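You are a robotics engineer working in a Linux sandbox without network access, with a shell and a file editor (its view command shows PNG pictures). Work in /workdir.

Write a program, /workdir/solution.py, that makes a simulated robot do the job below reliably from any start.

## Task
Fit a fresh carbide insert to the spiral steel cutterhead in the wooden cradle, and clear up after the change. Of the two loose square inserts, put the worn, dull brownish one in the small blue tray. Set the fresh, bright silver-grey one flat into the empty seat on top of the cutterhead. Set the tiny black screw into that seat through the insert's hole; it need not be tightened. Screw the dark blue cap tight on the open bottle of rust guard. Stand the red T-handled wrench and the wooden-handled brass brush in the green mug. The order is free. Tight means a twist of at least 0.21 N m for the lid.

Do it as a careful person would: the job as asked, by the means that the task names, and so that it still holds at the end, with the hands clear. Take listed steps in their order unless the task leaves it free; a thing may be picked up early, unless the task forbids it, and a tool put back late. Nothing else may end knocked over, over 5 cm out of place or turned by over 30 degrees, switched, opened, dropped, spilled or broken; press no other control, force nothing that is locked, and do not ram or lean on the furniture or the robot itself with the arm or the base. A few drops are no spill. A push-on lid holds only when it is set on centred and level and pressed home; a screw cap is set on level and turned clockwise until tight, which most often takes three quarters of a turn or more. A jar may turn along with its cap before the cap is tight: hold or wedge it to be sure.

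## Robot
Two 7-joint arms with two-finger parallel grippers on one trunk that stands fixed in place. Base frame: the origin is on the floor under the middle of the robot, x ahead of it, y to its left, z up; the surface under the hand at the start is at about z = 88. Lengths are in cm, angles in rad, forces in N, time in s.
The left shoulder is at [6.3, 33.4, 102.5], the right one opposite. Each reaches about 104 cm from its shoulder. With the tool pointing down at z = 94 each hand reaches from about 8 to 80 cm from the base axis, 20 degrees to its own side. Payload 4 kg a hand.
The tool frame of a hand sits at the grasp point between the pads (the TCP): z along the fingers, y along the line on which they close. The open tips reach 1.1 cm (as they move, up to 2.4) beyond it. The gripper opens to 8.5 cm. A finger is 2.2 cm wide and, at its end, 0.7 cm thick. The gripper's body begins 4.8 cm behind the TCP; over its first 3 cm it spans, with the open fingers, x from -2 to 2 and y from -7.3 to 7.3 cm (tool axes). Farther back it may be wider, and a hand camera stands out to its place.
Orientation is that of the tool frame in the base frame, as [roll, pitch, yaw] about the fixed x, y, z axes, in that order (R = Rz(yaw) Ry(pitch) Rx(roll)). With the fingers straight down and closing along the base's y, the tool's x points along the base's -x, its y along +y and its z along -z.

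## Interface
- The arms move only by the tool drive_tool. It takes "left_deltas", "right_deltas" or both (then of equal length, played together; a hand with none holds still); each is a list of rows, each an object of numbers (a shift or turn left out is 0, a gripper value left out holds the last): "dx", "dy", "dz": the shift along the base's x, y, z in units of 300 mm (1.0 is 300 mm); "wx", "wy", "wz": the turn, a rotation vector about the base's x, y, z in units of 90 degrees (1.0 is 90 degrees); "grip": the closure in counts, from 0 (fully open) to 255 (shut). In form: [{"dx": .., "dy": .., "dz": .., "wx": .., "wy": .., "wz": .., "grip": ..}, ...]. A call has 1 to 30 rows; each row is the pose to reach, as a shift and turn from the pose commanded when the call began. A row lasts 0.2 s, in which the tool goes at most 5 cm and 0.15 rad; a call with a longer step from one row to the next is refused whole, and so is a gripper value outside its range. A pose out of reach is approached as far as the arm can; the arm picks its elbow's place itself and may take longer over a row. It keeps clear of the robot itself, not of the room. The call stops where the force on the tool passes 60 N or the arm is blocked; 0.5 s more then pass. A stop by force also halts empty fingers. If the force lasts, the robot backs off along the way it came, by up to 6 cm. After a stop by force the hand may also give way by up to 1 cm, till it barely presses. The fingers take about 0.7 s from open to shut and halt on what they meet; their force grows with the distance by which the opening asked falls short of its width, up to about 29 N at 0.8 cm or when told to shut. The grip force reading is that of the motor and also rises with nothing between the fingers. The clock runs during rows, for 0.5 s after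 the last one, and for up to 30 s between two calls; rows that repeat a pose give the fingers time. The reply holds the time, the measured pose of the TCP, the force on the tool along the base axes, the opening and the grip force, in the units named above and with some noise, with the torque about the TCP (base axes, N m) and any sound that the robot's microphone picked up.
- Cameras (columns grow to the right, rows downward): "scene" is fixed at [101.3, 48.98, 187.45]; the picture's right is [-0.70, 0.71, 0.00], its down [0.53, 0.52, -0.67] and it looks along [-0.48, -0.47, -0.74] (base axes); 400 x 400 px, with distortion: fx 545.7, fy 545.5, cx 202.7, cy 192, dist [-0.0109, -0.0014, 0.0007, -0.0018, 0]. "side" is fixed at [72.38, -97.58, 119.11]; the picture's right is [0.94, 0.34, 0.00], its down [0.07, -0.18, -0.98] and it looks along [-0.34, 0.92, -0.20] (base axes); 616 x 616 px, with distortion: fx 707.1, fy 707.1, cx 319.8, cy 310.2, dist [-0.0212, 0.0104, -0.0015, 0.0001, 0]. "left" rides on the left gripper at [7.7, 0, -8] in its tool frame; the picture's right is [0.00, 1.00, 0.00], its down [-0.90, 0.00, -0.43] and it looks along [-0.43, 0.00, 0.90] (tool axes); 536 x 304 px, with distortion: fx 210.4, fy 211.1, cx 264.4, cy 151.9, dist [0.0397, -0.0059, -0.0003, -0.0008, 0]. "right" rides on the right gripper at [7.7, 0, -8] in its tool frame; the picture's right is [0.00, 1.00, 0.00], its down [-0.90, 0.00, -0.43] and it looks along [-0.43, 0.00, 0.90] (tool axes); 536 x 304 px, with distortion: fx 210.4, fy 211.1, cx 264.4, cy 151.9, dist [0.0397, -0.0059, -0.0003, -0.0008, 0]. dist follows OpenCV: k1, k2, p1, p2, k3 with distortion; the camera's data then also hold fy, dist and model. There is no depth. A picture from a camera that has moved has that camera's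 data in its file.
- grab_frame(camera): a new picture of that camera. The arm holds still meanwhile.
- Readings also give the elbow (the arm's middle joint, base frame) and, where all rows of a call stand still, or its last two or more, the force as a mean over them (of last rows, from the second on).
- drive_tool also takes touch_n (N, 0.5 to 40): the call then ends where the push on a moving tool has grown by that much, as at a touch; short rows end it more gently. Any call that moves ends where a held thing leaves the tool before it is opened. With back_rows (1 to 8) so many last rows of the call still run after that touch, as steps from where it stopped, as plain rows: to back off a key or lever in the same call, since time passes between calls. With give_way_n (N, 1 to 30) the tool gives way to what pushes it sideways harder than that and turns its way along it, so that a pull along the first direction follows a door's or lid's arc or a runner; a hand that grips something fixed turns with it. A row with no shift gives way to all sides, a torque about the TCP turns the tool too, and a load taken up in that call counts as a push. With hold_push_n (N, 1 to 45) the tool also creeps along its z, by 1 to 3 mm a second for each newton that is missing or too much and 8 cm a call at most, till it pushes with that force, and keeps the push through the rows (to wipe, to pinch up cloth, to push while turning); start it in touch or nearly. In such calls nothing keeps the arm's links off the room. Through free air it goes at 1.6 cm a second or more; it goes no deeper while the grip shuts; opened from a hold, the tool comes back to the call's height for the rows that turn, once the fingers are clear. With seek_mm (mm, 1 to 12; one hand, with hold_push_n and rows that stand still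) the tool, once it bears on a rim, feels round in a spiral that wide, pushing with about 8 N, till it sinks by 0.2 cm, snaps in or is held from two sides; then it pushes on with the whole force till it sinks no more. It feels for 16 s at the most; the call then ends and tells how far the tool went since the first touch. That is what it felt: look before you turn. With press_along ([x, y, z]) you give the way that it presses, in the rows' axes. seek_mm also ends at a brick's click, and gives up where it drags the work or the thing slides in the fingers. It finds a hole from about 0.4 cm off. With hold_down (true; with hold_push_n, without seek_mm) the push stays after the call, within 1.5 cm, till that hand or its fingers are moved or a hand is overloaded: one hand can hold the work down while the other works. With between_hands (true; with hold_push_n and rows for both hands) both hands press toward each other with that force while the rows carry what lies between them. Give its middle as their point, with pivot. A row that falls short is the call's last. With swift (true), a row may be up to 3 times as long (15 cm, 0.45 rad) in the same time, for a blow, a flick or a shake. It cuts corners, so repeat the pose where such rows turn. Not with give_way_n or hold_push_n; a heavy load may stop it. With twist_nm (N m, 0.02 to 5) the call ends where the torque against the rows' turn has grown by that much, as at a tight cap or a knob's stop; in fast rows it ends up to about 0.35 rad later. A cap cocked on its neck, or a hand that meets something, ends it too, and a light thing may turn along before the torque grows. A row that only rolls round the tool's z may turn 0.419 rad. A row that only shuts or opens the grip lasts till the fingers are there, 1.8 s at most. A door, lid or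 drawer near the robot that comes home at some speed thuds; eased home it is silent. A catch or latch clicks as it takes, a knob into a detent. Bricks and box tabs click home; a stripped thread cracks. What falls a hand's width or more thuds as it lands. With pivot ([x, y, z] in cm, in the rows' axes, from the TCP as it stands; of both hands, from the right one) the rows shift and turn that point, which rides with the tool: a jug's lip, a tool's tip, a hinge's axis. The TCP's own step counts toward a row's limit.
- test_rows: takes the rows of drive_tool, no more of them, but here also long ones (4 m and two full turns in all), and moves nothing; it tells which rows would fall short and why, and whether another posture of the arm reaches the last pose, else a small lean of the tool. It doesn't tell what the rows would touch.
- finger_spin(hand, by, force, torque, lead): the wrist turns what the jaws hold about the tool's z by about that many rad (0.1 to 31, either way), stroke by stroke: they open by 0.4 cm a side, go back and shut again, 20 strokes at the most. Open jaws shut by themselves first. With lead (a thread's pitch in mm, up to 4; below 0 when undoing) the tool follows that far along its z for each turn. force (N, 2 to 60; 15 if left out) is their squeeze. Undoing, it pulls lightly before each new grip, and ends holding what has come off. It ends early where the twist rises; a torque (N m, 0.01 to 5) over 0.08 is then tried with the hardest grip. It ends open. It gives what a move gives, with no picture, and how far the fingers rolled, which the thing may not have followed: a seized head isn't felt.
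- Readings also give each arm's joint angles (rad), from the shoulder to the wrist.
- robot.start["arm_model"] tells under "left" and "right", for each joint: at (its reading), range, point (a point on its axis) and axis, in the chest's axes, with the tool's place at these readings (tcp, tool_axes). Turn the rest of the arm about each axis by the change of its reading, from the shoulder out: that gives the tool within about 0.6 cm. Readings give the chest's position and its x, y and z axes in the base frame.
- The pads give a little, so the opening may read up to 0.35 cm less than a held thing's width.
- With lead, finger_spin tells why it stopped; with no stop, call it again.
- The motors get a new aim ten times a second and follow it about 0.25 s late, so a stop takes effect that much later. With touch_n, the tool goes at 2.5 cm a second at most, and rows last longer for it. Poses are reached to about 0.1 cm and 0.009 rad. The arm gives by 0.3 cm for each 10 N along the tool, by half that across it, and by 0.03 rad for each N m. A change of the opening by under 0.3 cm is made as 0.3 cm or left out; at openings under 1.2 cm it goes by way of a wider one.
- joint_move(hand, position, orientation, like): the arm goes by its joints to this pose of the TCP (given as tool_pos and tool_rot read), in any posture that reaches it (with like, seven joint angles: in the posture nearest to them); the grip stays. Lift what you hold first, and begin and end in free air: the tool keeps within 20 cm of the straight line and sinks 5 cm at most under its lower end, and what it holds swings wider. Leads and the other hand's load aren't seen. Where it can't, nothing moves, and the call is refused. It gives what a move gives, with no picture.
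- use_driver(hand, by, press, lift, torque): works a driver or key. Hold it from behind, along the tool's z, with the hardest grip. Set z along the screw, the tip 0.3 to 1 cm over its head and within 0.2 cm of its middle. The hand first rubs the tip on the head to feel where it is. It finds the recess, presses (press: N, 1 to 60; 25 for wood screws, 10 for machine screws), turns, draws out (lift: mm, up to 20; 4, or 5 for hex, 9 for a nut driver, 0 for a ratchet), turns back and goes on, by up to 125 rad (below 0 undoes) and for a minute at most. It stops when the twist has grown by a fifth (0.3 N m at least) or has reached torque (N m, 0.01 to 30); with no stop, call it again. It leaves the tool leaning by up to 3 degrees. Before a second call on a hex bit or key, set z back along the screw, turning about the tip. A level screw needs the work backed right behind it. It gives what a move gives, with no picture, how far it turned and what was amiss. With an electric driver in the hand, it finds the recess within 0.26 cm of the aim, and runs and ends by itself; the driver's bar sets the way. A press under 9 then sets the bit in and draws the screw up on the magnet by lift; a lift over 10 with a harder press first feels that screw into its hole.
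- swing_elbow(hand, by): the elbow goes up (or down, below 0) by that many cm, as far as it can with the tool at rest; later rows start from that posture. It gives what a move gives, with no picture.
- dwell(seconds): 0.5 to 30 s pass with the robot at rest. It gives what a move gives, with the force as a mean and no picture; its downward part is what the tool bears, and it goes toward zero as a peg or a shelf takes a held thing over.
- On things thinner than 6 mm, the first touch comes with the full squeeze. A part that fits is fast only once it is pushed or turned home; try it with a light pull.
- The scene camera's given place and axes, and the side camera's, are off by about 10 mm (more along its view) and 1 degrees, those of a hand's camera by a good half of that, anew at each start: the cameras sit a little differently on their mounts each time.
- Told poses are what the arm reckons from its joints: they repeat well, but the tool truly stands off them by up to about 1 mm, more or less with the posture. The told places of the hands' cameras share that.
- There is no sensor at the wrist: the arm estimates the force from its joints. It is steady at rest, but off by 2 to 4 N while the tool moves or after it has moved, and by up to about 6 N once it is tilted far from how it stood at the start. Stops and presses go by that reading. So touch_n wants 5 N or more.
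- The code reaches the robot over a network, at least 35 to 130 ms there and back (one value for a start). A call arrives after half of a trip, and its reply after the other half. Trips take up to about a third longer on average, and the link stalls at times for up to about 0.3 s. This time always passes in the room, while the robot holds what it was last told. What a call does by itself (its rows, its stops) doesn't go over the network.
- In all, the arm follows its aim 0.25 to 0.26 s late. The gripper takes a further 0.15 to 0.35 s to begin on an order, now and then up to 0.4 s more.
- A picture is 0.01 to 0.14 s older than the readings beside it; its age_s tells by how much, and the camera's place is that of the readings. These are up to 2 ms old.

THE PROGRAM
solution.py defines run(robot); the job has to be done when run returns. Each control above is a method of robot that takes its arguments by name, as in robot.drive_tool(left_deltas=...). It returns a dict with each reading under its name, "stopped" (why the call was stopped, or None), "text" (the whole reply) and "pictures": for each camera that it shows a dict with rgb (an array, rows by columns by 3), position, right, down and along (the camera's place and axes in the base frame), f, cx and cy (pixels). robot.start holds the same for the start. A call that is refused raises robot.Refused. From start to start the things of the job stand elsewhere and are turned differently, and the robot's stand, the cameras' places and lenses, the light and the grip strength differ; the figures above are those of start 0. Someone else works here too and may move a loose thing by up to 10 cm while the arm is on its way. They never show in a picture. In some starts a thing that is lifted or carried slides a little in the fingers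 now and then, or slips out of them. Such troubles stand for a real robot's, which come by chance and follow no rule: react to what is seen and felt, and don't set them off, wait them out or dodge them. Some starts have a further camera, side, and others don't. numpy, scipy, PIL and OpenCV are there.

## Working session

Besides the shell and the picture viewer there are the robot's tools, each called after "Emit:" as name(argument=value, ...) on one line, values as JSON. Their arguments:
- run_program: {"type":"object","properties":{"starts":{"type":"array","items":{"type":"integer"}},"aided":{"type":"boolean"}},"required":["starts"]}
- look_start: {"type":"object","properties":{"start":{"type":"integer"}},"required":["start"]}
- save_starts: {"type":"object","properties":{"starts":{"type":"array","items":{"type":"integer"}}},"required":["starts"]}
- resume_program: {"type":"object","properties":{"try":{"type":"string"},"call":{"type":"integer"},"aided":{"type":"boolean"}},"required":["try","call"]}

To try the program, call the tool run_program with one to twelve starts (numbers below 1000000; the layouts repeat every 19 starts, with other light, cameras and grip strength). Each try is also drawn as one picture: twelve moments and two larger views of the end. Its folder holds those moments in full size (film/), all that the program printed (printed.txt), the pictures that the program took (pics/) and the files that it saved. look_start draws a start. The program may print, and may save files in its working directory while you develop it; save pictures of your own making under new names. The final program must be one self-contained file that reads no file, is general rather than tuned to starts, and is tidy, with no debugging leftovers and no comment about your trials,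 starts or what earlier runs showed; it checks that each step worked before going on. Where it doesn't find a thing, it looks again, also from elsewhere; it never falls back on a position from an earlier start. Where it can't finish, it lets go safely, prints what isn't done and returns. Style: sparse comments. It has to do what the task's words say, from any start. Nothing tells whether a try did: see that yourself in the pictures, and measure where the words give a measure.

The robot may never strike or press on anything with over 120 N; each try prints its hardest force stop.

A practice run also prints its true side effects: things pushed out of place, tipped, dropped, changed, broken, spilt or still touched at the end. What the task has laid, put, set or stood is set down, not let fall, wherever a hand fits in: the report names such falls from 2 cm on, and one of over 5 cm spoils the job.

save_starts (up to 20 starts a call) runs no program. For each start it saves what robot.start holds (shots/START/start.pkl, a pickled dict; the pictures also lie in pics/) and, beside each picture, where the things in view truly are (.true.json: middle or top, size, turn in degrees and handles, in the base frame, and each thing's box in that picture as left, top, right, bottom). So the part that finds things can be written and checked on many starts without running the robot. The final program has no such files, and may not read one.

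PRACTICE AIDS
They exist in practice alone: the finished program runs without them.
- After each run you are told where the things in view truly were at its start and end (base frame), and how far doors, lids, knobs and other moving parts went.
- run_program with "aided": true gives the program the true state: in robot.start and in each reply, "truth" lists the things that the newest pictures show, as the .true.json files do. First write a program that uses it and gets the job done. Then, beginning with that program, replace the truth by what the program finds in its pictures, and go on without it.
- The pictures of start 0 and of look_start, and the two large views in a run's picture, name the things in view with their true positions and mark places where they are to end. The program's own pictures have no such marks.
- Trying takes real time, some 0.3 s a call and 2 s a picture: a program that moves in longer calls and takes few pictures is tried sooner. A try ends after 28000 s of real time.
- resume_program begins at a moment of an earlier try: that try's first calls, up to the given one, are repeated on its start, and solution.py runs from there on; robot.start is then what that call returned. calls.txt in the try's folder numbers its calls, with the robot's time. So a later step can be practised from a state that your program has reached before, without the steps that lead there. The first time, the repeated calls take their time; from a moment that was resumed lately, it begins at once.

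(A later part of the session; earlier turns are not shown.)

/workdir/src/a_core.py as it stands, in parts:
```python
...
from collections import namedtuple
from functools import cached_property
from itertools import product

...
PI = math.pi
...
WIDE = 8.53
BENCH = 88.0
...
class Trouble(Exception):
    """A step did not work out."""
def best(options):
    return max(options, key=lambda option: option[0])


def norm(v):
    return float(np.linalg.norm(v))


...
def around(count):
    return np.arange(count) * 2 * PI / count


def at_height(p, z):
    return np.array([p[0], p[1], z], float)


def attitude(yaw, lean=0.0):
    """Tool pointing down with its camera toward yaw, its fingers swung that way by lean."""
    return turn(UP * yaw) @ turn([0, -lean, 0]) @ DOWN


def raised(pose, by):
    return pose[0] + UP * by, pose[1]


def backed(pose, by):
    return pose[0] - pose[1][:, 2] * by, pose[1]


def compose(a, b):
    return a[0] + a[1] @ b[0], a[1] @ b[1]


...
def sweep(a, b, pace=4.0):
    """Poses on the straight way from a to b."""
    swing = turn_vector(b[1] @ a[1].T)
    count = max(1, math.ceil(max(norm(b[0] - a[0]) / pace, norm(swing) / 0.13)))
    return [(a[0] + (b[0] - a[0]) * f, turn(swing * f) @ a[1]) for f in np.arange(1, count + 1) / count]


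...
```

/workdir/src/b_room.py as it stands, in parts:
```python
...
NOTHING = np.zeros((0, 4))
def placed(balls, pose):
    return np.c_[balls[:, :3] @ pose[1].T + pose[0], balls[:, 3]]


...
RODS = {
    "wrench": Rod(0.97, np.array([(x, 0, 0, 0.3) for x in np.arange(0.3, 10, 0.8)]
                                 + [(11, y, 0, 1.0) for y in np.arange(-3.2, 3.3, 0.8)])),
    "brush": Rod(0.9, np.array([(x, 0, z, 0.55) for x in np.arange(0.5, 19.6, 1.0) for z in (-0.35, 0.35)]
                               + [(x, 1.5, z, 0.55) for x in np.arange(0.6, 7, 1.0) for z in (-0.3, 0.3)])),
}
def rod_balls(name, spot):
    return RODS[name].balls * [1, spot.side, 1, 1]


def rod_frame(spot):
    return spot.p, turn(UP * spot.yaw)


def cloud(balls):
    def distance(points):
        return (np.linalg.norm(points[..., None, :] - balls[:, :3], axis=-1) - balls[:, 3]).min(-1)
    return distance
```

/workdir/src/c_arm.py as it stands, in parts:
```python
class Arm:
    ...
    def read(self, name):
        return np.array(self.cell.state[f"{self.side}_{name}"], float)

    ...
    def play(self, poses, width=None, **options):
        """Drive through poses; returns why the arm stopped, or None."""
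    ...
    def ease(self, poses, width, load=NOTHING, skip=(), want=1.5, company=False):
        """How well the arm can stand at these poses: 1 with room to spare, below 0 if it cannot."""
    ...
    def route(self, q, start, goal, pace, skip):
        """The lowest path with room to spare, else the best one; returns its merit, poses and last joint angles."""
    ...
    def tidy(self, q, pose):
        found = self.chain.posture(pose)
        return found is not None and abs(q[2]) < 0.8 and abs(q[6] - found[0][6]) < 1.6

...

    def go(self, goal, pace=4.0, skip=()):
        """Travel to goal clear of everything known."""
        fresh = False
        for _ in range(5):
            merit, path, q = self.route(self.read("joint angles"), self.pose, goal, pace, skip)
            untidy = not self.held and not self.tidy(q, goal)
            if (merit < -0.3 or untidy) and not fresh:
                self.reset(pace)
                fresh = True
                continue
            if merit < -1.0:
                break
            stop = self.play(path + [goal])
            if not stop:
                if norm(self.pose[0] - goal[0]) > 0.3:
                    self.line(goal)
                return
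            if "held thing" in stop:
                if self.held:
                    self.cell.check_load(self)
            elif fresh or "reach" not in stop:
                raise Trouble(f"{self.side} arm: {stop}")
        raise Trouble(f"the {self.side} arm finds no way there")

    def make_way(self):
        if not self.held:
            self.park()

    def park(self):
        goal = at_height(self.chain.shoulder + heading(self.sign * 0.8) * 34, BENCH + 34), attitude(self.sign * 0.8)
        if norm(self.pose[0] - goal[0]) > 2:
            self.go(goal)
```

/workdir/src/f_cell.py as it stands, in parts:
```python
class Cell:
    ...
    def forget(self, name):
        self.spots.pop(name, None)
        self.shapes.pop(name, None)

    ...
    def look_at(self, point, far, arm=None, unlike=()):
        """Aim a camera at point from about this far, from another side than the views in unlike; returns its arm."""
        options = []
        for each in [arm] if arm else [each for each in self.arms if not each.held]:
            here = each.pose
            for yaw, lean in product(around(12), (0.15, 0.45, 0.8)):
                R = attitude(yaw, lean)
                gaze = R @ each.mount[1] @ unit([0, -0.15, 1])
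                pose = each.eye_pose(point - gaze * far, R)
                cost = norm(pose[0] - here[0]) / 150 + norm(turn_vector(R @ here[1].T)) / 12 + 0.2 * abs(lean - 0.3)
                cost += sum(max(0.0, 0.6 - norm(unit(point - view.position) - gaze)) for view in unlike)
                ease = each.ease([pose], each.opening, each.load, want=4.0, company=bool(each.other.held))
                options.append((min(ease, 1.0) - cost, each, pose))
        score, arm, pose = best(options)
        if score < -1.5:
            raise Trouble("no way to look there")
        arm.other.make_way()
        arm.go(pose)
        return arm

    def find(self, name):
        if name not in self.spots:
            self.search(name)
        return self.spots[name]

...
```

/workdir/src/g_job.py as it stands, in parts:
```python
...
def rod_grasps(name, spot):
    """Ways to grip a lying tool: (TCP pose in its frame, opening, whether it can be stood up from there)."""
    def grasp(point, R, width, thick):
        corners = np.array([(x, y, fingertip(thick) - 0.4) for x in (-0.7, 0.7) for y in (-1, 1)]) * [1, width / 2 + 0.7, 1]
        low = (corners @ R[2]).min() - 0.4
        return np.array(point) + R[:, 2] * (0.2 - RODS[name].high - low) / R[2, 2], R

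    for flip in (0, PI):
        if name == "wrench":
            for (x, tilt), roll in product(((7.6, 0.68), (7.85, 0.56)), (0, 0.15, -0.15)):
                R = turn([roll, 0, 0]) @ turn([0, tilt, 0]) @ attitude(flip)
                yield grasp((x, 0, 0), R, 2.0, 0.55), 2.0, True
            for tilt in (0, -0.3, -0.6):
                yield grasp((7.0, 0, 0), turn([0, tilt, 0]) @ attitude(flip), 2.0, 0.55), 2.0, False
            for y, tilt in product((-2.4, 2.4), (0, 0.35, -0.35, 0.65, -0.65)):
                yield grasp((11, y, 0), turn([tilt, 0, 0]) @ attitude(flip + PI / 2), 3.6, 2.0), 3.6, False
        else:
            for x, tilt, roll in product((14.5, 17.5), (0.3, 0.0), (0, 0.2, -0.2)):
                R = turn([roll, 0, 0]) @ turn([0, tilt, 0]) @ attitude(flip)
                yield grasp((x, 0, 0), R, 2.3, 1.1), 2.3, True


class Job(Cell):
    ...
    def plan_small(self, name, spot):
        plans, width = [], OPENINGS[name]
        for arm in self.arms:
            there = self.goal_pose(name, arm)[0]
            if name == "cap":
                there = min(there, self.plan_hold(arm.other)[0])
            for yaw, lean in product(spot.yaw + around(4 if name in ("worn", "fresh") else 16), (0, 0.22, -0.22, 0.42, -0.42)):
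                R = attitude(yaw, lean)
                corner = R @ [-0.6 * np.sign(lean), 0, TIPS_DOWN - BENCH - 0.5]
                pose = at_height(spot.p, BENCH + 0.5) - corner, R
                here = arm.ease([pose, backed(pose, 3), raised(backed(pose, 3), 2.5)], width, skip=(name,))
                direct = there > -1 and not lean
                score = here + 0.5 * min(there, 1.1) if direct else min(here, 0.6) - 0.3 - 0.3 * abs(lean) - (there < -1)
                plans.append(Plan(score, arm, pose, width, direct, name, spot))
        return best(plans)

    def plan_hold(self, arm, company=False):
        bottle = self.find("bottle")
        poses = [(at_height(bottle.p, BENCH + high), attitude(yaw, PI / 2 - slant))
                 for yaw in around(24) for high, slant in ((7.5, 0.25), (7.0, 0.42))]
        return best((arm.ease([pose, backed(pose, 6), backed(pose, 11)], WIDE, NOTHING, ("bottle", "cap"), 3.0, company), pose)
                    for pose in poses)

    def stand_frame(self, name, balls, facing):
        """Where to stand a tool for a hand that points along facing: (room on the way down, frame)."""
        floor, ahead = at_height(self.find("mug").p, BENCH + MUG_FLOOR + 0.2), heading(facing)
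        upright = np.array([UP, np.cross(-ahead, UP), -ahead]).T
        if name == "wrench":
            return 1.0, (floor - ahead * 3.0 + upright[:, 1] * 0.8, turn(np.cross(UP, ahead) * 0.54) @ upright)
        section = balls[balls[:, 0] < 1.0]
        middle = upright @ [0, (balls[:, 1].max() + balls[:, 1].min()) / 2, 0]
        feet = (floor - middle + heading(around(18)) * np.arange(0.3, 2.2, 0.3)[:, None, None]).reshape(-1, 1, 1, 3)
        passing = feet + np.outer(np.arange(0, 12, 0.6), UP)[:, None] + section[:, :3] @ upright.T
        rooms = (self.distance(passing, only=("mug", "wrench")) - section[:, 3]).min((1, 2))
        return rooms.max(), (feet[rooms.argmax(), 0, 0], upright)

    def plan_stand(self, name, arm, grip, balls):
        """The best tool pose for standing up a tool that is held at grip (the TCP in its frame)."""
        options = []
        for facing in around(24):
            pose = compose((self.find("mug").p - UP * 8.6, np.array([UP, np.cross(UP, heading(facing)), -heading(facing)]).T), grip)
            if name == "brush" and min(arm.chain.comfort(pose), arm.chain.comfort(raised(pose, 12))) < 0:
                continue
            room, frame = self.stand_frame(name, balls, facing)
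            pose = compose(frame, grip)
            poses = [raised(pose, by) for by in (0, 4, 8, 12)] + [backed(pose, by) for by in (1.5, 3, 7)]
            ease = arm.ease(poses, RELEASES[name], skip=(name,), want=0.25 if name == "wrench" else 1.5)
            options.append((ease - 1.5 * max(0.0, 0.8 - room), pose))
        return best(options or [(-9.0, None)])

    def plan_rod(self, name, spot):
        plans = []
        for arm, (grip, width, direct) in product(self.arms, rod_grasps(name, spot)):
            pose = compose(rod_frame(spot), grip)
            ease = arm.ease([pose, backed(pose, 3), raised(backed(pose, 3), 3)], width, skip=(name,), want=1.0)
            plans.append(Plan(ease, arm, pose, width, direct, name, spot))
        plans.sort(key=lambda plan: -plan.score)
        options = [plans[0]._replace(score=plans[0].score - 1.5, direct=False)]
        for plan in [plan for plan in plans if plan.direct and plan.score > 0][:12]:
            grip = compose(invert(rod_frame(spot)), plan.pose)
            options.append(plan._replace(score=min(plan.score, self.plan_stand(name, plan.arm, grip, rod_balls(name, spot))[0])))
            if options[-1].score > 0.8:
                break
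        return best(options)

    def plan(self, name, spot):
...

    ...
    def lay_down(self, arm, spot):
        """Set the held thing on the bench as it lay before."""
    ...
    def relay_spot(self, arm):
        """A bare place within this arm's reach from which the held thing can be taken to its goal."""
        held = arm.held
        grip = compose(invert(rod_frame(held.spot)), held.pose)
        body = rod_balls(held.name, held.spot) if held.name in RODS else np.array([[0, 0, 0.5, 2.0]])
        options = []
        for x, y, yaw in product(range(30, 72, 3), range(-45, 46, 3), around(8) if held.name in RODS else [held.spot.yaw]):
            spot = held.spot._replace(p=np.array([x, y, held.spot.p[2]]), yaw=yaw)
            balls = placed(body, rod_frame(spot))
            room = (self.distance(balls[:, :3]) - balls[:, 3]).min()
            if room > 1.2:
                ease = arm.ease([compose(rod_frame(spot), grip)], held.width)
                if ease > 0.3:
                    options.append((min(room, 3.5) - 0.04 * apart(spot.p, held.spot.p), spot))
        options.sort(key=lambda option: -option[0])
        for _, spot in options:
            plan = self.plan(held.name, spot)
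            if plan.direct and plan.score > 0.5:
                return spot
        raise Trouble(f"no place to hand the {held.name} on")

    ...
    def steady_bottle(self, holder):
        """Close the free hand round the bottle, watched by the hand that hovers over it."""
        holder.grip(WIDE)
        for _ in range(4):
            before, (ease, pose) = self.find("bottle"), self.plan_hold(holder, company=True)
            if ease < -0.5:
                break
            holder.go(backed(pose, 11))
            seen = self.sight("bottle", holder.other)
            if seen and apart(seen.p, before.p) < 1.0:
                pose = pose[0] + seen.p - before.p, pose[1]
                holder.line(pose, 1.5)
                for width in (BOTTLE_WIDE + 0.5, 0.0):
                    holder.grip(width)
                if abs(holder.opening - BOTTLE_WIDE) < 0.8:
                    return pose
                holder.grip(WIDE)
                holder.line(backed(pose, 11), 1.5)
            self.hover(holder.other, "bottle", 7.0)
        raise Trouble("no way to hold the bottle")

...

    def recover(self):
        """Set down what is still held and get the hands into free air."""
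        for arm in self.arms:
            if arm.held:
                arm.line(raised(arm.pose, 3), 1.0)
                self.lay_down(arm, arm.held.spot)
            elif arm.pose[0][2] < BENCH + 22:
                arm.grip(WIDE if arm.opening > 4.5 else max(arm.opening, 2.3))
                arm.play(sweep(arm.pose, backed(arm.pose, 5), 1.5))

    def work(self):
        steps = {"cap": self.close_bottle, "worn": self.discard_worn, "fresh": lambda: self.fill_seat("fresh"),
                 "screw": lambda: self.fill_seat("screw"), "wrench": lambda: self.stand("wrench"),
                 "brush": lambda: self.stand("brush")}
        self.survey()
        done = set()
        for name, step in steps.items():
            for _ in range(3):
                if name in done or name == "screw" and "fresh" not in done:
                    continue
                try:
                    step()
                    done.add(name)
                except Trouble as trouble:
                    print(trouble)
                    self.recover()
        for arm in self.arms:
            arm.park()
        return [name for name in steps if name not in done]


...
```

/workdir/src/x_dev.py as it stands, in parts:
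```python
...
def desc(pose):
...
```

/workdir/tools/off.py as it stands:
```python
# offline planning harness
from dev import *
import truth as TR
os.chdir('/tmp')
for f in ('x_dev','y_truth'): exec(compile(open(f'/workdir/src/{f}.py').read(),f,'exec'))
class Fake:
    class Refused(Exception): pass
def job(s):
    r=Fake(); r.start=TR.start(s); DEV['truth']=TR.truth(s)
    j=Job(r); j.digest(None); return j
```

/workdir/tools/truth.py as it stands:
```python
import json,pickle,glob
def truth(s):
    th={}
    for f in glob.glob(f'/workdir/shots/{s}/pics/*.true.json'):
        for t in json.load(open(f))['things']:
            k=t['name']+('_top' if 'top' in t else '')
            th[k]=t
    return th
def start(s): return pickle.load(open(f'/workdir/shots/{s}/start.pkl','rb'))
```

```bash
cd /workdir; grep "route merit\|plan\|reset" /tmp/sim10.txt /tmp/sim0.txt | cut -c1-150 | tail -32; cat > tools/t6.py <<'E'
from off import *
for s in (0,4,5,8,10):
    j=job(s); name='brush'; spot=j.spots[name]
    m=j.spots['mug'].p
    p=j.plan('wrench',j.spots['wrench']); 
    for fac in (0,1,2):
        j.forget('wrench')
        j.shapes['wrench']=[cloud(placed(RODS['wrench'].balls,j.stand_frame('wrench',None,fac)[1]))]
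        print(s,fac,[round(j.stand_frame('brush',rod_balls(name,spot),f)[0],2) for f in around(24)[:12]])
    L=[]
    for arm,(grip,width,direct) in product(j.arms,rod_grasps(name,spot)):
        pose=compose(rod_frame(spot),grip)
        e=arm.ease([pose, backed(pose, 3), raised(backed(pose, 3), 3)], width, skip=(name,), want=1.0)
        L.append((e,arm.side,np.round(grip[0],1),desc(pose),arm,grip))
    L.sort(key=lambda l:-l[0])
    for l in L[:3]: print(s,'%.2f'%l[0],l[1:4],'%.2f'%j.plan_stand(name,l[4],l[5],rod_balls(name,spot))[0])
E
cd tools; python3 t6.py | sed 's/np.float64//g'
```

```text
/tmp/sim10.txt:  reset right [-0.2   0.21 -0.    1.    0.    1.94  0.  ]
/tmp/sim10.txt:  reset left [-0.2   0.21  0.    1.   -0.    1.94  0.  ]
/tmp/sim10.txt:  plan cap left 1.32 True [ 25.  -20.   90.4] yaw 45 lean 0 cpu 0.36
/tmp/sim10.txt:  plan worn right 1.55 True [21.6  8.5 90.4] yaw 54 lean 0 cpu 0.26
/tmp/sim10.txt:  plan fresh right 1.54 True [25.7  6.1 90.4] yaw 17 lean 0 cpu 0.09
/tmp/sim10.txt:  plan screw right 1.54 True [27.6 14.7 90.4] yaw 62 lean 0 cpu 0.22
/tmp/sim10.txt:  plan wrench right 0.53 True [ 60.4 -16.4  90.9] yaw -75 lean 33 cpu 0.19
/tmp/sim10.txt:  reset left [-0.2   0.21  0.    1.   -0.    1.94  0.  ]
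/tmp/sim10.txt:  route merit left -2.71 [ 43.2  40.6 124. ] yaw 11 lean 0 -> [ 13.9  48.  111. ] yaw -30 lean 46
/tmp/sim0.txt:  reset right [-0.2   0.21 -0.    1.   -0.    1.94 -0.  ]
/tmp/sim0.txt:  reset left [-0.2   0.21  0.    1.    0.    1.94  0.  ]
/tmp/sim0.txt:  plan cap right 0.98 True [ 30.  -25.   90.4] yaw -90 lean 0 cpu 0.29
/tmp/sim0.txt:  plan worn right 1.55 True [ 44.7 -28.6  90.4] yaw 27 lean 0 cpu 0.17
/tmp/sim0.txt:  plan fresh right 1.53 True [ 44.2 -38.1  90.4] yaw 96 lean 0 cpu 0.09
/tmp/sim0.txt:  plan screw right 1.53 True [ 46.1 -19.1  90.4] yaw -114 lean 0 cpu 0.21
/tmp/sim0.txt:  plan wrench right 1.04 True [ 63.3 -14.6  90.6] yaw -39 lean 39 cpu 0.16
/tmp/sim0.txt:  reset right [-0.2   0.21 -0.    1.   -0.    1.94 -0.  ]
/tmp/sim0.txt:  plan brush left 0.64 True [60.5 12.  91. ] yaw -85 lean 21 cpu 0.75
/tmp/sim0.txt:  route merit right -1.54 [ 29.7 -57.4 122. ] yaw -46 lean 0 -> [ 26.1   3.9 114.6] yaw 0 lean 26
/tmp/sim0.txt:  reset right [-0.2   0.21 -0.    1.   -0.    1.94 -0.  ]
/tmp/sim0.txt:  route merit right -1.98 [ 43.2 -40.6 124. ] yaw -11 lean 0 -> [ 26.1   3.9 114.6] yaw 0 lean 26
/tmp/sim0.txt:  plan brush left 0.64 True [60.5 12.  91. ] yaw -85 lean 21 cpu 0.76
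/tmp/sim0.txt:  route merit right -1.54 [ 29.7 -57.4 122. ] yaw -46 lean 0 -> [ 26.1   3.9 114.6] yaw 0 lean 26
/tmp/sim0.txt:  reset right [-0.2   0.21 -0.    1.   -0.    1.94 -0.  ]
/tmp/sim0.txt:  route merit right -1.98 [ 43.2 -40.6 124. ] yaw -11 lean 0 -> [ 26.1   3.9 114.6] yaw 0 lean 26
/tmp/sim0.txt:  plan brush left 0.64 True [60.5 12.  91. ] yaw -85 lean 21 cpu 0.77
/tmp/sim0.txt:  route merit right -1.54 [ 29.7 -57.4 122. ] yaw -46 lean 0 -> [ 26.1   3.9 114.6] yaw 0 lean 26
/tmp/sim0.txt:  reset right [-0.2   0.21 -0.    1.   -0.    1.94 -0.  ]
/tmp/sim0.txt:  route merit right -1.98 [ 43.2 -40.6 124. ] yaw -11 lean 0 -> [ 26.1   3.9 114.6] yaw 0 lean 26
0 0 [(0.6), (0.59), (0.62), (0.64), (0.62), (0.73), (0.67), (0.6), (0.59), (0.58), (0.57), (0.6)]
0 1 [(0.6), (0.57), (0.59), (0.61), (0.6), (0.59), (0.62), (0.55), (0.63), (0.77), (0.71), (0.6)]
0 2 [(0.73), (0.81), (0.71), (0.64), (0.6), (0.54), (0.59), (0.61), (0.6), (0.59), (0.58), (0.59)]
0 0.77 ('left', array([17.5, -0.4,  2. ]), '[60.4 14.4 90.9] yaw -87 lean 11') 0.17
0 0.77 ('left', array([17.5, -0.4,  2. ]), '[60.4 14.4 90.9] yaw 93 lean 11') 0.08
0 0.74 ('left', array([15.2, -0.4,  2.1]), '[60.5 12.  91. ] yaw -85 lean 21') 0.47
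4 0 [(0.6), (0.59), (0.62), (0.64), (0.62), (0.73), (0.67), (0.6), (0.59), (0.58), (0.57), (0.6)]
4 1 [(0.6), (0.57), (0.59), (0.61), (0.6), (0.59), (0.62), (0.55), (0.63), (0.77), (0.71), (0.6)]
4 2 [(0.73), (0.81), (0.71), (0.64), (0.6), (0.54), (0.59), (0.61), (0.6), (0.59), (0.58), (0.59)]
4 0.90 ('left', array([14.5, -0.4,  2. ]), '[55.5 21.4 90.9] yaw -87 lean 11') -0.14
4 0.90 ('left', array([14.5, -0.4,  2. ]), '[55.5 21.4 90.9] yaw 93 lean 11') -0.20
4 0.78 ('left', array([17.5, -0.4,  2. ]), '[55.4 24.4 90.9] yaw -87 lean 11') -0.19
5 0 [(0.6), (0.59), (0.62), (0.64), (0.62), (0.73), (0.67), (0.6), (0.59), (0.58), (0.57), (0.6)]
5 1 [(0.6), (0.57), (0.59), (0.61), (0.6), (0.59), (0.62), (0.55), (0.63), (0.77), (0.71), (0.6)]
5 2 [(0.73), (0.81), (0.71), (0.64), (0.6), (0.54), (0.59), (0.61), (0.6), (0.59), (0.58), (0.59)]
5 0.74 ('left', array([15.2, -0.4,  2.1]), '[60.5  7.  91. ] yaw 95 lean 21') -0.08
5 0.74 ('left', array([15.2, -0.4,  2.1]), '[60.5  7.  91. ] yaw -85 lean 21') -0.08
5 0.62 ('left', array([17.5, -0.4,  2. ]), '[60.4  9.4 90.9] yaw 93 lean 11') -5.23
8 0 [(0.6), (0.59), (0.62), (0.64), (0.62), (0.73), (0.67), (0.6), (0.59), (0.58), (0.57), (0.6)]
8 1 [(0.6), (0.57), (0.59), (0.61), (0.6), (0.59), (0.62), (0.55), (0.63), (0.77), (0.71), (0.6)]
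8 2 [(0.73), (0.81), (0.71), (0.64), (0.6), (0.54), (0.59), (0.61), (0.6), (0.59), (0.58), (0.59)]
8 0.90 ('left', array([14.5, -0.4,  2. ]), '[55.5 11.4 90.9] yaw -87 lean 11') 0.15
8 0.90 ('left', array([14.5, -0.4,  2. ]), '[55.5 11.4 90.9] yaw 93 lean 11') 0.02
8 0.78 ('left', array([17.5, -0.4,  2. ]), '[55.4 14.4 90.9] yaw -87 lean 11') 0.17
10 0 [(0.6), (0.59), (0.62), (0.64), (0.62), (0.73), (0.67), (0.6), (0.59), (0.58), (0.57), (0.6)]
10 1 [(0.6), (0.57), (0.59), (0.61), (0.6), (0.59), (0.62), (0.55), (0.63), (0.77), (0.71), (0.6)]
10 2 [(0.73), (0.81), (0.71), (0.64), (0.6), (0.54), (0.59), (0.61), (0.6), (0.59), (0.58), (0.59)]
10 0.90 ('left', array([14.5, -0.4,  2. ]), '[55.5 16.4 90.9] yaw 93 lean 11') -5.29
10 0.90 ('left', array([14.5, -0.4,  2. ]), '[55.5 16.4 90.9] yaw -87 lean 11') -0.21
10 0.78 ('left', array([17.5, -0.4,  2. ]), '[55.4 19.4 90.9] yaw 93 lean 11') -9.00
```

```bash
cd /workdir; python3 - <<'E'
p='src/g_job.py'; s=open(p).read()
s=s.replace("product((14.5, 17.5), (0.3, 0.0), (0, 0.2, -0.2))","product((14.0, 17.5), (0.65, 0.45, 0.25, 0.0), (0, 0.22, -0.22))")
s=s.replace("1.5 * max(0.0, 0.8 - room)","1.5 * max(0.0, 0.7 - room)")
s=s.replace("if plan.direct and plan.score > 0][:12]:","if plan.direct and plan.score > 0]:\n            if plan.score <= best(options).score:\n                break")
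s=s.replace('''            if options[-1].score > 0.8:
                break
''','''            if options[-1].score > 0.8:
                break
''')
open(p,'w').write(s)
p='src/f_cell.py'; s=open(p).read()
a=s.index("        score, arm, pose = best(options)"); b=s.index("    def find(")
s=s[:a]+'''        options = sorted((option for option in options if option[0] > -1.5), key=lambda option: -option[0])[:8]
        if not options:
            raise Trouble("no way to look there")
        arm = options[0][1]
        arm.other.make_way()
        poses = [pose for _, each, pose in options if each is arm]
        arm.go(next((pose for pose in poses if arm.can_go(pose)), poses[0]))
        return arm

'''+s[b:]
open(p,'w').write(s)
p='src/c_arm.py'; s=open(p).read()
s=s.replace('''    def go(self, goal''','''    def can_go(self, goal):
        return self.route(self.read("joint angles"), self.pose, goal, 4.0, ())[0] > -0.3

    def go(self, goal''')
open(p,'w').write(s)
E
cd tools; python3 t6.py | sed 's/np.float64//g' | grep left;  python3 sim.py 0 'range(19)' 2>&1 | cut -c1-250
```

```text
0 0.94 ('left', array([14.6, -0.5,  2.2]), '[60.6 11.4 91.1] yaw -85 lean 19') 0.62
0 0.94 ('left', array([14.6, -0.5,  2.2]), '[60.6 11.4 91.1] yaw 95 lean 19') 0.62
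0 0.73 ('left', array([15.1, -0.5,  2.1]), '[60.6 11.9 91. ] yaw -84 lean 29') 0.80
4 1.02 ('left', array([14. , -0.5,  2. ]), '[55.6 20.9 90.9] yaw -87 lean 13') 0.05
4 1.02 ('left', array([14. , -0.5,  2. ]), '[55.6 20.9 90.9] yaw 93 lean 13') -0.05
4 0.95 ('left', array([14.6, -0.5,  2.2]), '[55.6 21.4 91.1] yaw -85 lean 19') 0.22
5 0.94 ('left', array([14.6, -0.5,  2.2]), '[60.6  6.4 91.1] yaw 95 lean 19') 0.09
5 0.94 ('left', array([14.6, -0.5,  2.2]), '[60.6  6.4 91.1] yaw -85 lean 19') 0.09
5 0.73 ('left', array([15.1, -0.5,  2.1]), '[60.6  6.9 91. ] yaw 96 lean 29') 0.15
8 0.97 ('left', array([14. , -0.5,  2. ]), '[55.6 10.9 90.9] yaw -87 lean 13') 0.25
8 0.97 ('left', array([14. , -0.5,  2. ]), '[55.6 10.9 90.9] yaw 93 lean 13') 0.21
8 0.95 ('left', array([14.6, -0.5,  2.2]), '[55.6 11.4 91.1] yaw -85 lean 19') 0.46
10 1.02 ('left', array([14. , -0.5,  2. ]), '[55.6 15.9 90.9] yaw 93 lean 13') -5.13
10 1.02 ('left', array([14. , -0.5,  2. ]), '[55.6 15.9 90.9] yaw -87 lean 13') -0.02
10 0.95 ('left', array([14.6, -0.5,  2.2]), '[55.6 16.4 91.1] yaw 95 lean 19') 0.01
0 [] t 281 cpu 3 resets 3 merits ['-1.54'] plans ['0.98', '1.55', '1.53', '1.53', '1.04', '0.79'] [] []
1 [] t 301 cpu 3 resets 3 merits [] plans ['1.11', '1.55', '1.56', '1.28', '0.83', '0.44'] [] []
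2 [] t 300 cpu 6 resets 3 merits [] plans ['1.06', '0.6', '1.56', '1.51', '-0.45', '1.03', '0.43'] [] []
3 [] t 300 cpu 3 resets 3 merits [] plans ['0.98', '1.39', '1.49', '1.55', '1.03', '0.49'] [] []
4 [] t 325 cpu 5 resets 3 merits [] plans ['1.03', '1.56', '1.24', '1.25', '-0.45', '1.02', '0.38'] [] []
5 [] t 294 cpu 5 resets 2 merits [] plans ['0.91', '1.55', '1.55', '1.19', '-0.45', '0.7', '0.22'] [] []
6 [] t 289 cpu 3 resets 3 merits [] plans ['1.11', '0.38', '1.4', '1.56', '1.04', '0.44'] [] []
7 [] t 306 cpu 6 resets 2 merits [] plans ['1.26', '1.55', '1.54', '1.15', '-0.45', '0.7', '0.54'] [] []
8 [] t 281 cpu 3 resets 2 merits [] plans ['1.28', '0.68', '1.54', '1.06', '1.03', '0.74'] [] []
9 [] t 358 cpu 6 resets 4 merits [] plans ['0.98', '0.17', '1.55', '1.07', '1.55', '-0.45', '1.03', '0.48'] [] []
Traceback (most recent call last):
  File "/workdir/src/g_job.py", line 356, in work
    step()
    ~~~~^^
  File "/workdir/src/g_job.py", line 347, in <lambda>
    "screw": lambda: self.fill_seat("screw"), "wrench": lambda: self.stand("wrench"),
                                                                ~~~~~~~~~~^^^^^^^^^^
  File "x_dev", line 61, in g
    t=time.process_time()
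          ^^^^^^^^^^
  File "/workdir/src/g_job.py", line 319, in stand
    self.look_at(before.p, 28, arm.other)
    ~~~~~~~~~~~~^^^^^^^^^^^^^^^^^^^^^^^^^
  File "/workdir/src/f_cell.py", line 66, in look_at
    arm.go(next((pose for pose in poses if arm.can_go(pose)), poses[0]))
    ~~~~~~^^^^^^^^^^^^^^^^^^^^^^^^^^^^^^^^^^^^^^^^^^^^^^^^^^^^^^^^^^^^^^
  File "/workdir/src/c_arm.py", line 214, in go
    raise Trouble(f"the {self.side} arm finds no way there")
dev.Trouble: the left arm finds no way there

During handling of the above exception, another exception occurred:

Traceback (most recent call last):
  File "/workdir/tools/sim.py", line 71, in <module>
    left,t,cpu,out,bad=simulate(seed,seed%19,move)
                       ~~~~~~~~^^^^^^^^^^^^^^^^^^^
  File "/workdir/tools/sim.py", line 64, in simulate
    with contextlib.redirect_stdout(o): left=j.work()
                                             ~~~~~~^^
  File "/workdir/src/g_job.py", line 360, in work
    self.recover()
    ~~~~~~~~~~~~^^
  File "/workdir/src/g_job.py", line 339, in recover
    arm.line(raised(arm.pose, 3), 1.0)
    ~~~~~~~~^^^^^^^^^^^^^^^^^^^^^^^^^^
  File "/workdir/src/c_arm.py", line 64, in line
    raise Trouble(f"{self.side} arm: {stop}")
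dev.Trouble: right arm: out of reach
```

```bash
cd /workdir; python3 - <<'E'
p='src/c_arm.py'; s=open(p).read()
s=s.replace("untidy = not self.held and not self.tidy(q, goal)","untidy = not self.held and not self.other.held and not self.tidy(q, goal)")
open(p,'w').write(s)
p='src/g_job.py'; s=open(p).read()
a=s.index('    def recover(self):'); b=s.index('    def work(self):')
s=s[:a]+'''    def recover(self):
        """Get the hands into free air and set down what is still held."""
        for arm in self.arms:
            if not arm.held and arm.pose[0][2] < BENCH + 22:
                arm.grip(WIDE if arm.opening > 4.5 else max(arm.opening, 2.3))
                arm.play(sweep(arm.pose, backed(arm.pose, 11 if arm.opening > 6 else 5), 1.5))
        for arm in self.arms:
            for fresh_place in (False, True):
                if arm.held:
                    with suppress(Trouble):
                        arm.other.park()
                        self.lay_down(arm, self.relay_spot(arm) if fresh_place else arm.held.spot)

'''+s[b:]
open(p,'w').write(s)
p='src/a_core.py'; s=open(p).read()
s=s.replace("from functools import cached_property\n","from contextlib import suppress\nfrom functools import cached_property\n")
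open(p,'w').write(s)
E
cd tools; python3 sim.py 0 'range(10,19)' 2>&1 | cut -c1-250; python3 sim.py 0.5 'range(19,57)' 2>&1 | cut -c1-330
```

```text
10 [] t 279 cpu 3 resets 2 merits [] plans ['1.32', '1.55', '1.54', '1.54', '0.53', '0.29'] [] []
11 [] t 279 cpu 3 resets 3 merits ['-1.31'] plans ['1.03', '1.56', '1.56', '1.56', '1.02', '0.43'] [] []
12 [] t 294 cpu 3 resets 4 merits [] plans ['1.11', '1.34', '1.55', '1.55', '1.04', '0.44'] [] []
13 [] t 312 cpu 5 resets 3 merits [] plans ['0.98', '1.54', '1.56', '1.55', '-0.45', '1.02', '0.36'] [] []
14 [] t 300 cpu 3 resets 3 merits ['-0.08'] plans ['0.98', '0.79', '1.23', '1.56', '0.36', '0.65'] [] []
15 [] t 332 cpu 6 resets 5 merits [] plans ['1.11', '1.12', '1.56', '1.56', '-0.45', '1.03', '0.49'] [] []
16 [] t 276 cpu 3 resets 3 merits [] plans ['0.97', '1.56', '1.55', '1.56', '1.02', '0.41'] [] []
17 [] t 343 cpu 6 resets 3 merits [] plans ['1.42', '1.57', '-0.2', '1.04', '1.33', '-0.46', '0.81', '0.35'] [] []
18 [] t 322 cpu 6 resets 2 merits ['-0.24'] plans ['1.22', '1.08', '1.56', '0.97', '-0.45', '1.03', '0.48'] [] []
19 [] t 298 cpu 3 resets 3 merits ['-1.54'] plans ['0.98', '1.02', '1.53', '1.55', '1.04', '0.84'] [] []
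20 [] t 295 cpu 4 resets 3 merits [] plans ['0.89', '1.55', '1.56', '1.28', '1.03', '0.57'] [] []
21 [] t 300 cpu 5 resets 3 merits [] plans ['1.55', '1.56', '1.56', '1.42', '-0.45', '1.03', '0.58'] [] []
22 [] t 297 cpu 3 resets 2 merits [] plans ['1.27', '1.46', '1.49', '1.55', '1.03', '0.66'] [] []
23 [] t 328 cpu 6 resets 3 merits [] plans ['1.03', '1.57', '1.24', '1.49', '-0.45', '0.91', '0.31'] [] []
24 [] t 305 cpu 5 resets 3 merits [] plans ['0.91', '1.55', '1.55', '1.19', '-0.45', '0.69', '0.44'] [] []
25 [] t 310 cpu 6 resets 3 merits [] plans ['0.47', '0.17', '1.55', '1.55', '1.56', '1.04', '0.56'] [] []
26 [] t 320 cpu 4 resets 2 merits [] plans ['1.41', '0.17', '1.55', '1.54', '1.09', '1.01', '0.47'] [] []
27 [] t 280 cpu 2 resets 2 merits ['-2.08'] plans ['1.28', '0.69', '1.55', '1.47', '1.04', '0.91'] [] []
28 [] t 361 cpu 8 resets 4 merits [] plans ['1.38', '0.17', '1.55', '1.07', '1.55', '-0.45', '1.03', '0.67'] [] []
29 [] t 278 cpu 4 resets 2 merits [] plans ['1.32', '1.56', '1.55', '1.54', '0.53', '0.29'] [] []
30 [] t 291 cpu 3 resets 2 merits [] plans ['1.03', '1.54', '1.56', '1.56', '1.02', '0.35'] [] []
31 [] t 284 cpu 3 resets 3 merits [] plans ['1.46', '1.34', '1.2', '1.55', '1.04', '0.44'] [] []
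32 [] t 316 cpu 7 resets 3 merits [] plans ['0.98', '1.54', '1.56', '1.55', '-0.45', '0.94', '0.23'] [] []
33 [] t 300 cpu 3 resets 4 merits [] plans ['0.97', '1.56', '1.09', '1.56', '0.93', '0.86'] [] []
34 [] t 337 cpu 5 resets 5 merits [] plans ['1.11', '1.56', '1.56', '1.56', '-0.45', '1.03', '0.49'] [] []
35 [] t 293 cpu 5 resets 4 merits [] plans ['1.39', '1.56', '1.52', '1.56', '1.02', '0.5'] [] []
36 [] t 339 cpu 6 resets 3 merits [] plans ['1.33', '1.56', '-0.2', '0.69', '1.33', '-0.45', '1.02', '0.35'] [] []
37 ['cap'] t 346 cpu 8 resets 5 merits ['-1.21', '-1.34', '-1.21', '-1.34', '-1.21', '-1.34'] plans ['1.41', '1.41', '1.41', '0.76', '1.56', '1.01', '-0.45', '1.03', '0.48'] ['the left arm finds no way there', 'the left arm finds no way there', 'the left arm finds no way there'] []
38 [] t 281 cpu 2 resets 2 merits ['-1.54'] plans ['1.35', '1.55', '0.46', '1.53', '1.04', '0.79'] [] []
39 [] t 303 cpu 3 resets 3 merits [] plans ['0.44', '1.55', '1.56', '1.28', '0.69', '0.44'] [] []
40 [] t 304 cpu 5 resets 3 merits [] plans ['1.54', '1.17', '1.56', '1.51', '-0.45', '1.03', '0.71'] [] []
/workdir/src/f_cell.py:15: UserWarning: Gimbal lock detected. Setting third angle to zero since it is not possible to uniquely determine all angles.
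  reply = getattr(self.robot, name)(**arguments)
41 [] t 304 cpu 4 resets 2 merits [] plans ['0.98', '1.39', '1.49', '1.4', '1.05', '0.74'] [] []
42 [] t 340 cpu 5 resets 3 merits [] plans ['1.03', '1.57', '1.55', '1.25', '-0.45', '1.03', '0.44'] [] []
43 [] t 292 cpu 5 resets 2 merits [] plans ['1.53', '1.55', '1.54', '1.19', '-0.45', '0.7', '0.44'] [] []
44 [] t 305 cpu 3 resets 3 merits [] plans ['1.11', '0.08', '1.3', '1.4', '1.55', '1.02', '0.72'] [] []
45 [] t 315 cpu 8 resets 2 merits [] plans ['1.26', '1.55', '1.54', '1.15', '-0.45', '1.03', '0.58'] [] []
46 [] t 283 cpu 2 resets 2 merits [] plans ['0.5', '0.68', '1.54', '1.06', '1.03', '0.74'] [] []
47 [] t 338 cpu 5 resets 3 merits [] plans ['0.98', '0.17', '1.55', '1.07', '1.56', '-0.45', '1.02', '0.44'] [] []
48 [] t 338 cpu 8 resets 3 merits ['-0.1', '-0.1', '-3.57'] plans ['1.41', '0.17', '1.56', '0.91', '1.54', '-0.45', '0.93', '0.49'] [] []
49 [] t 281 cpu 4 resets 2 merits [] plans ['1.13', '1.55', '1.56', '1.56', '0.86', '0.2'] [] []
50 [] t 290 cpu 6 resets 4 merits [] plans ['1.11', '1.31', '1.55', '1.55', '1.02', '0.72'] [] []
51 [] t 333 cpu 8 resets 3 merits [] plans ['0.17', '1.12', '1.11', '1.56', '1.55', '-0.46', '1.02', '0.36'] [] ['reach']
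52 [] t 295 cpu 3 resets 3 merits [] plans ['0.78', '0.79', '1.23', '1.56', '1.02', '0.87'] [] []
53 [] t 327 cpu 8 resets 4 merits [] plans ['1.11', '1.56', '1.56', '1.55', '-0.45', '1.03', '0.76'] [] []
54 [] t 290 cpu 3 resets 3 merits [] plans ['0.98', '1.55', '1.55', '1.55', '1.02', '0.41'] [] []
55 [] t 355 cpu 6 resets 4 merits [] plans ['1.42', '1.56', '-0.2', '0.69', '1.54', '-0.46', '0.81', '0.35'] [] []
56 [] t 315 cpu 5 resets 3 merits ['-0.18'] plans ['1.22', '1.32', '1.56', '0.97', '-0.45', '0.55', '0.7'] [] []
```

```bash
cd /workdir; python3 - <<'E'
p='src/g_job.py'; s=open(p).read()
a=s.index('    def plan_hold('); b=s.index('    def stand_frame(')
s=s[:a]+'''    def holds(self, arm, company=False):
        """Poses for a hand round the bottle, each with its ease, the best first."""
        bottle = self.find("bottle")
        poses = [(at_height(bottle.p, BENCH + high), attitude(yaw, PI / 2 - slant))
                 for yaw in around(24) for high, slant in ((7.5, 0.25), (7.0, 0.42))]
        return ranked((arm.ease([pose, backed(pose, 6), backed(pose, 11)], WIDE, NOTHING, ("bottle", "cap"), 3.0, company), pose)
                      for pose in poses)

'''+s[b:]
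s=s.replace("self.plan_hold(arm.other)[0])","self.holds(arm.other)[0][0])")
s=s.replace('''            before, (ease, pose) = self.find("bottle"), self.plan_hold(holder, company=True)
            if ease < -0.5:
                break
''','''            before, poses = self.find("bottle"), [pose for ease, pose in self.holds(holder, True)[:10] if ease > -0.5]
            if not poses:
                break
            pose = next((pose for pose in poses if holder.can_go(backed(pose, 11))), poses[0])
''')
s=s.replace("        plans.sort(key=lambda plan: -plan.score)\n","        plans = ranked(plans)\n")
s=s.replace("        options.sort(key=lambda option: -option[0])\n        for _, spot in options:","        for _, spot in ranked(options):")
open(p,'w').write(s)
p='src/f_cell.py'; s=open(p).read()
s=s.replace("sorted((option for option in options if option[0] > -1.5), key=lambda option: -option[0])[:8]","ranked(option for option in options if option[0] > -1.5)[:8]")
open(p,'w').write(s)
p='src/a_core.py'; s=open(p).read()
s=s.replace('''def norm(v):''','''def ranked(options):
    return sorted(options, key=lambda option: -option[0])


def norm(v):''',1)
open(p,'w').write(s)
E
cd tools; python3 sim.py 0.5 '[37,38]' 2>&1 | cut -c1-330; grep "merit\|plan\|hold" /tmp/sim37.txt | head -5; cd ..;  tools/build.sh src/x_dev.py src/y_truth.py
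```

```text
37 [] t 317 cpu 6 resets 2 merits ['-1.21'] plans ['1.41', '0.76', '1.56', '1.01', '-0.45', '1.03', '0.48'] [] []
38 [] t 281 cpu 3 resets 2 merits ['-1.54'] plans ['1.35', '1.55', '0.46', '1.53', '1.04', '0.79'] [] []
  plan cap right 1.41 True [ 33.7 -17.6  90.4] yaw -90 lean 0 cpu 0.34
  route merit left -1.21 [ 29.7  57.4 122. ] yaw 46 lean 0 -> [ 36.6 -14.9  99.5] yaw 0 lean 66
  hold [ 46.6 -14.9  95. ] yaw -90 lean 66
  holding left #36 t 82.2 [ 46.62 -14.91  95.  ] F [0. 0. 0.] open 5.8 5.0
  plan worn right 0.76 True [ 47.2 -24.6  90.4] yaw -1 lean 0 cpu 0.12
1189 solution.py
```

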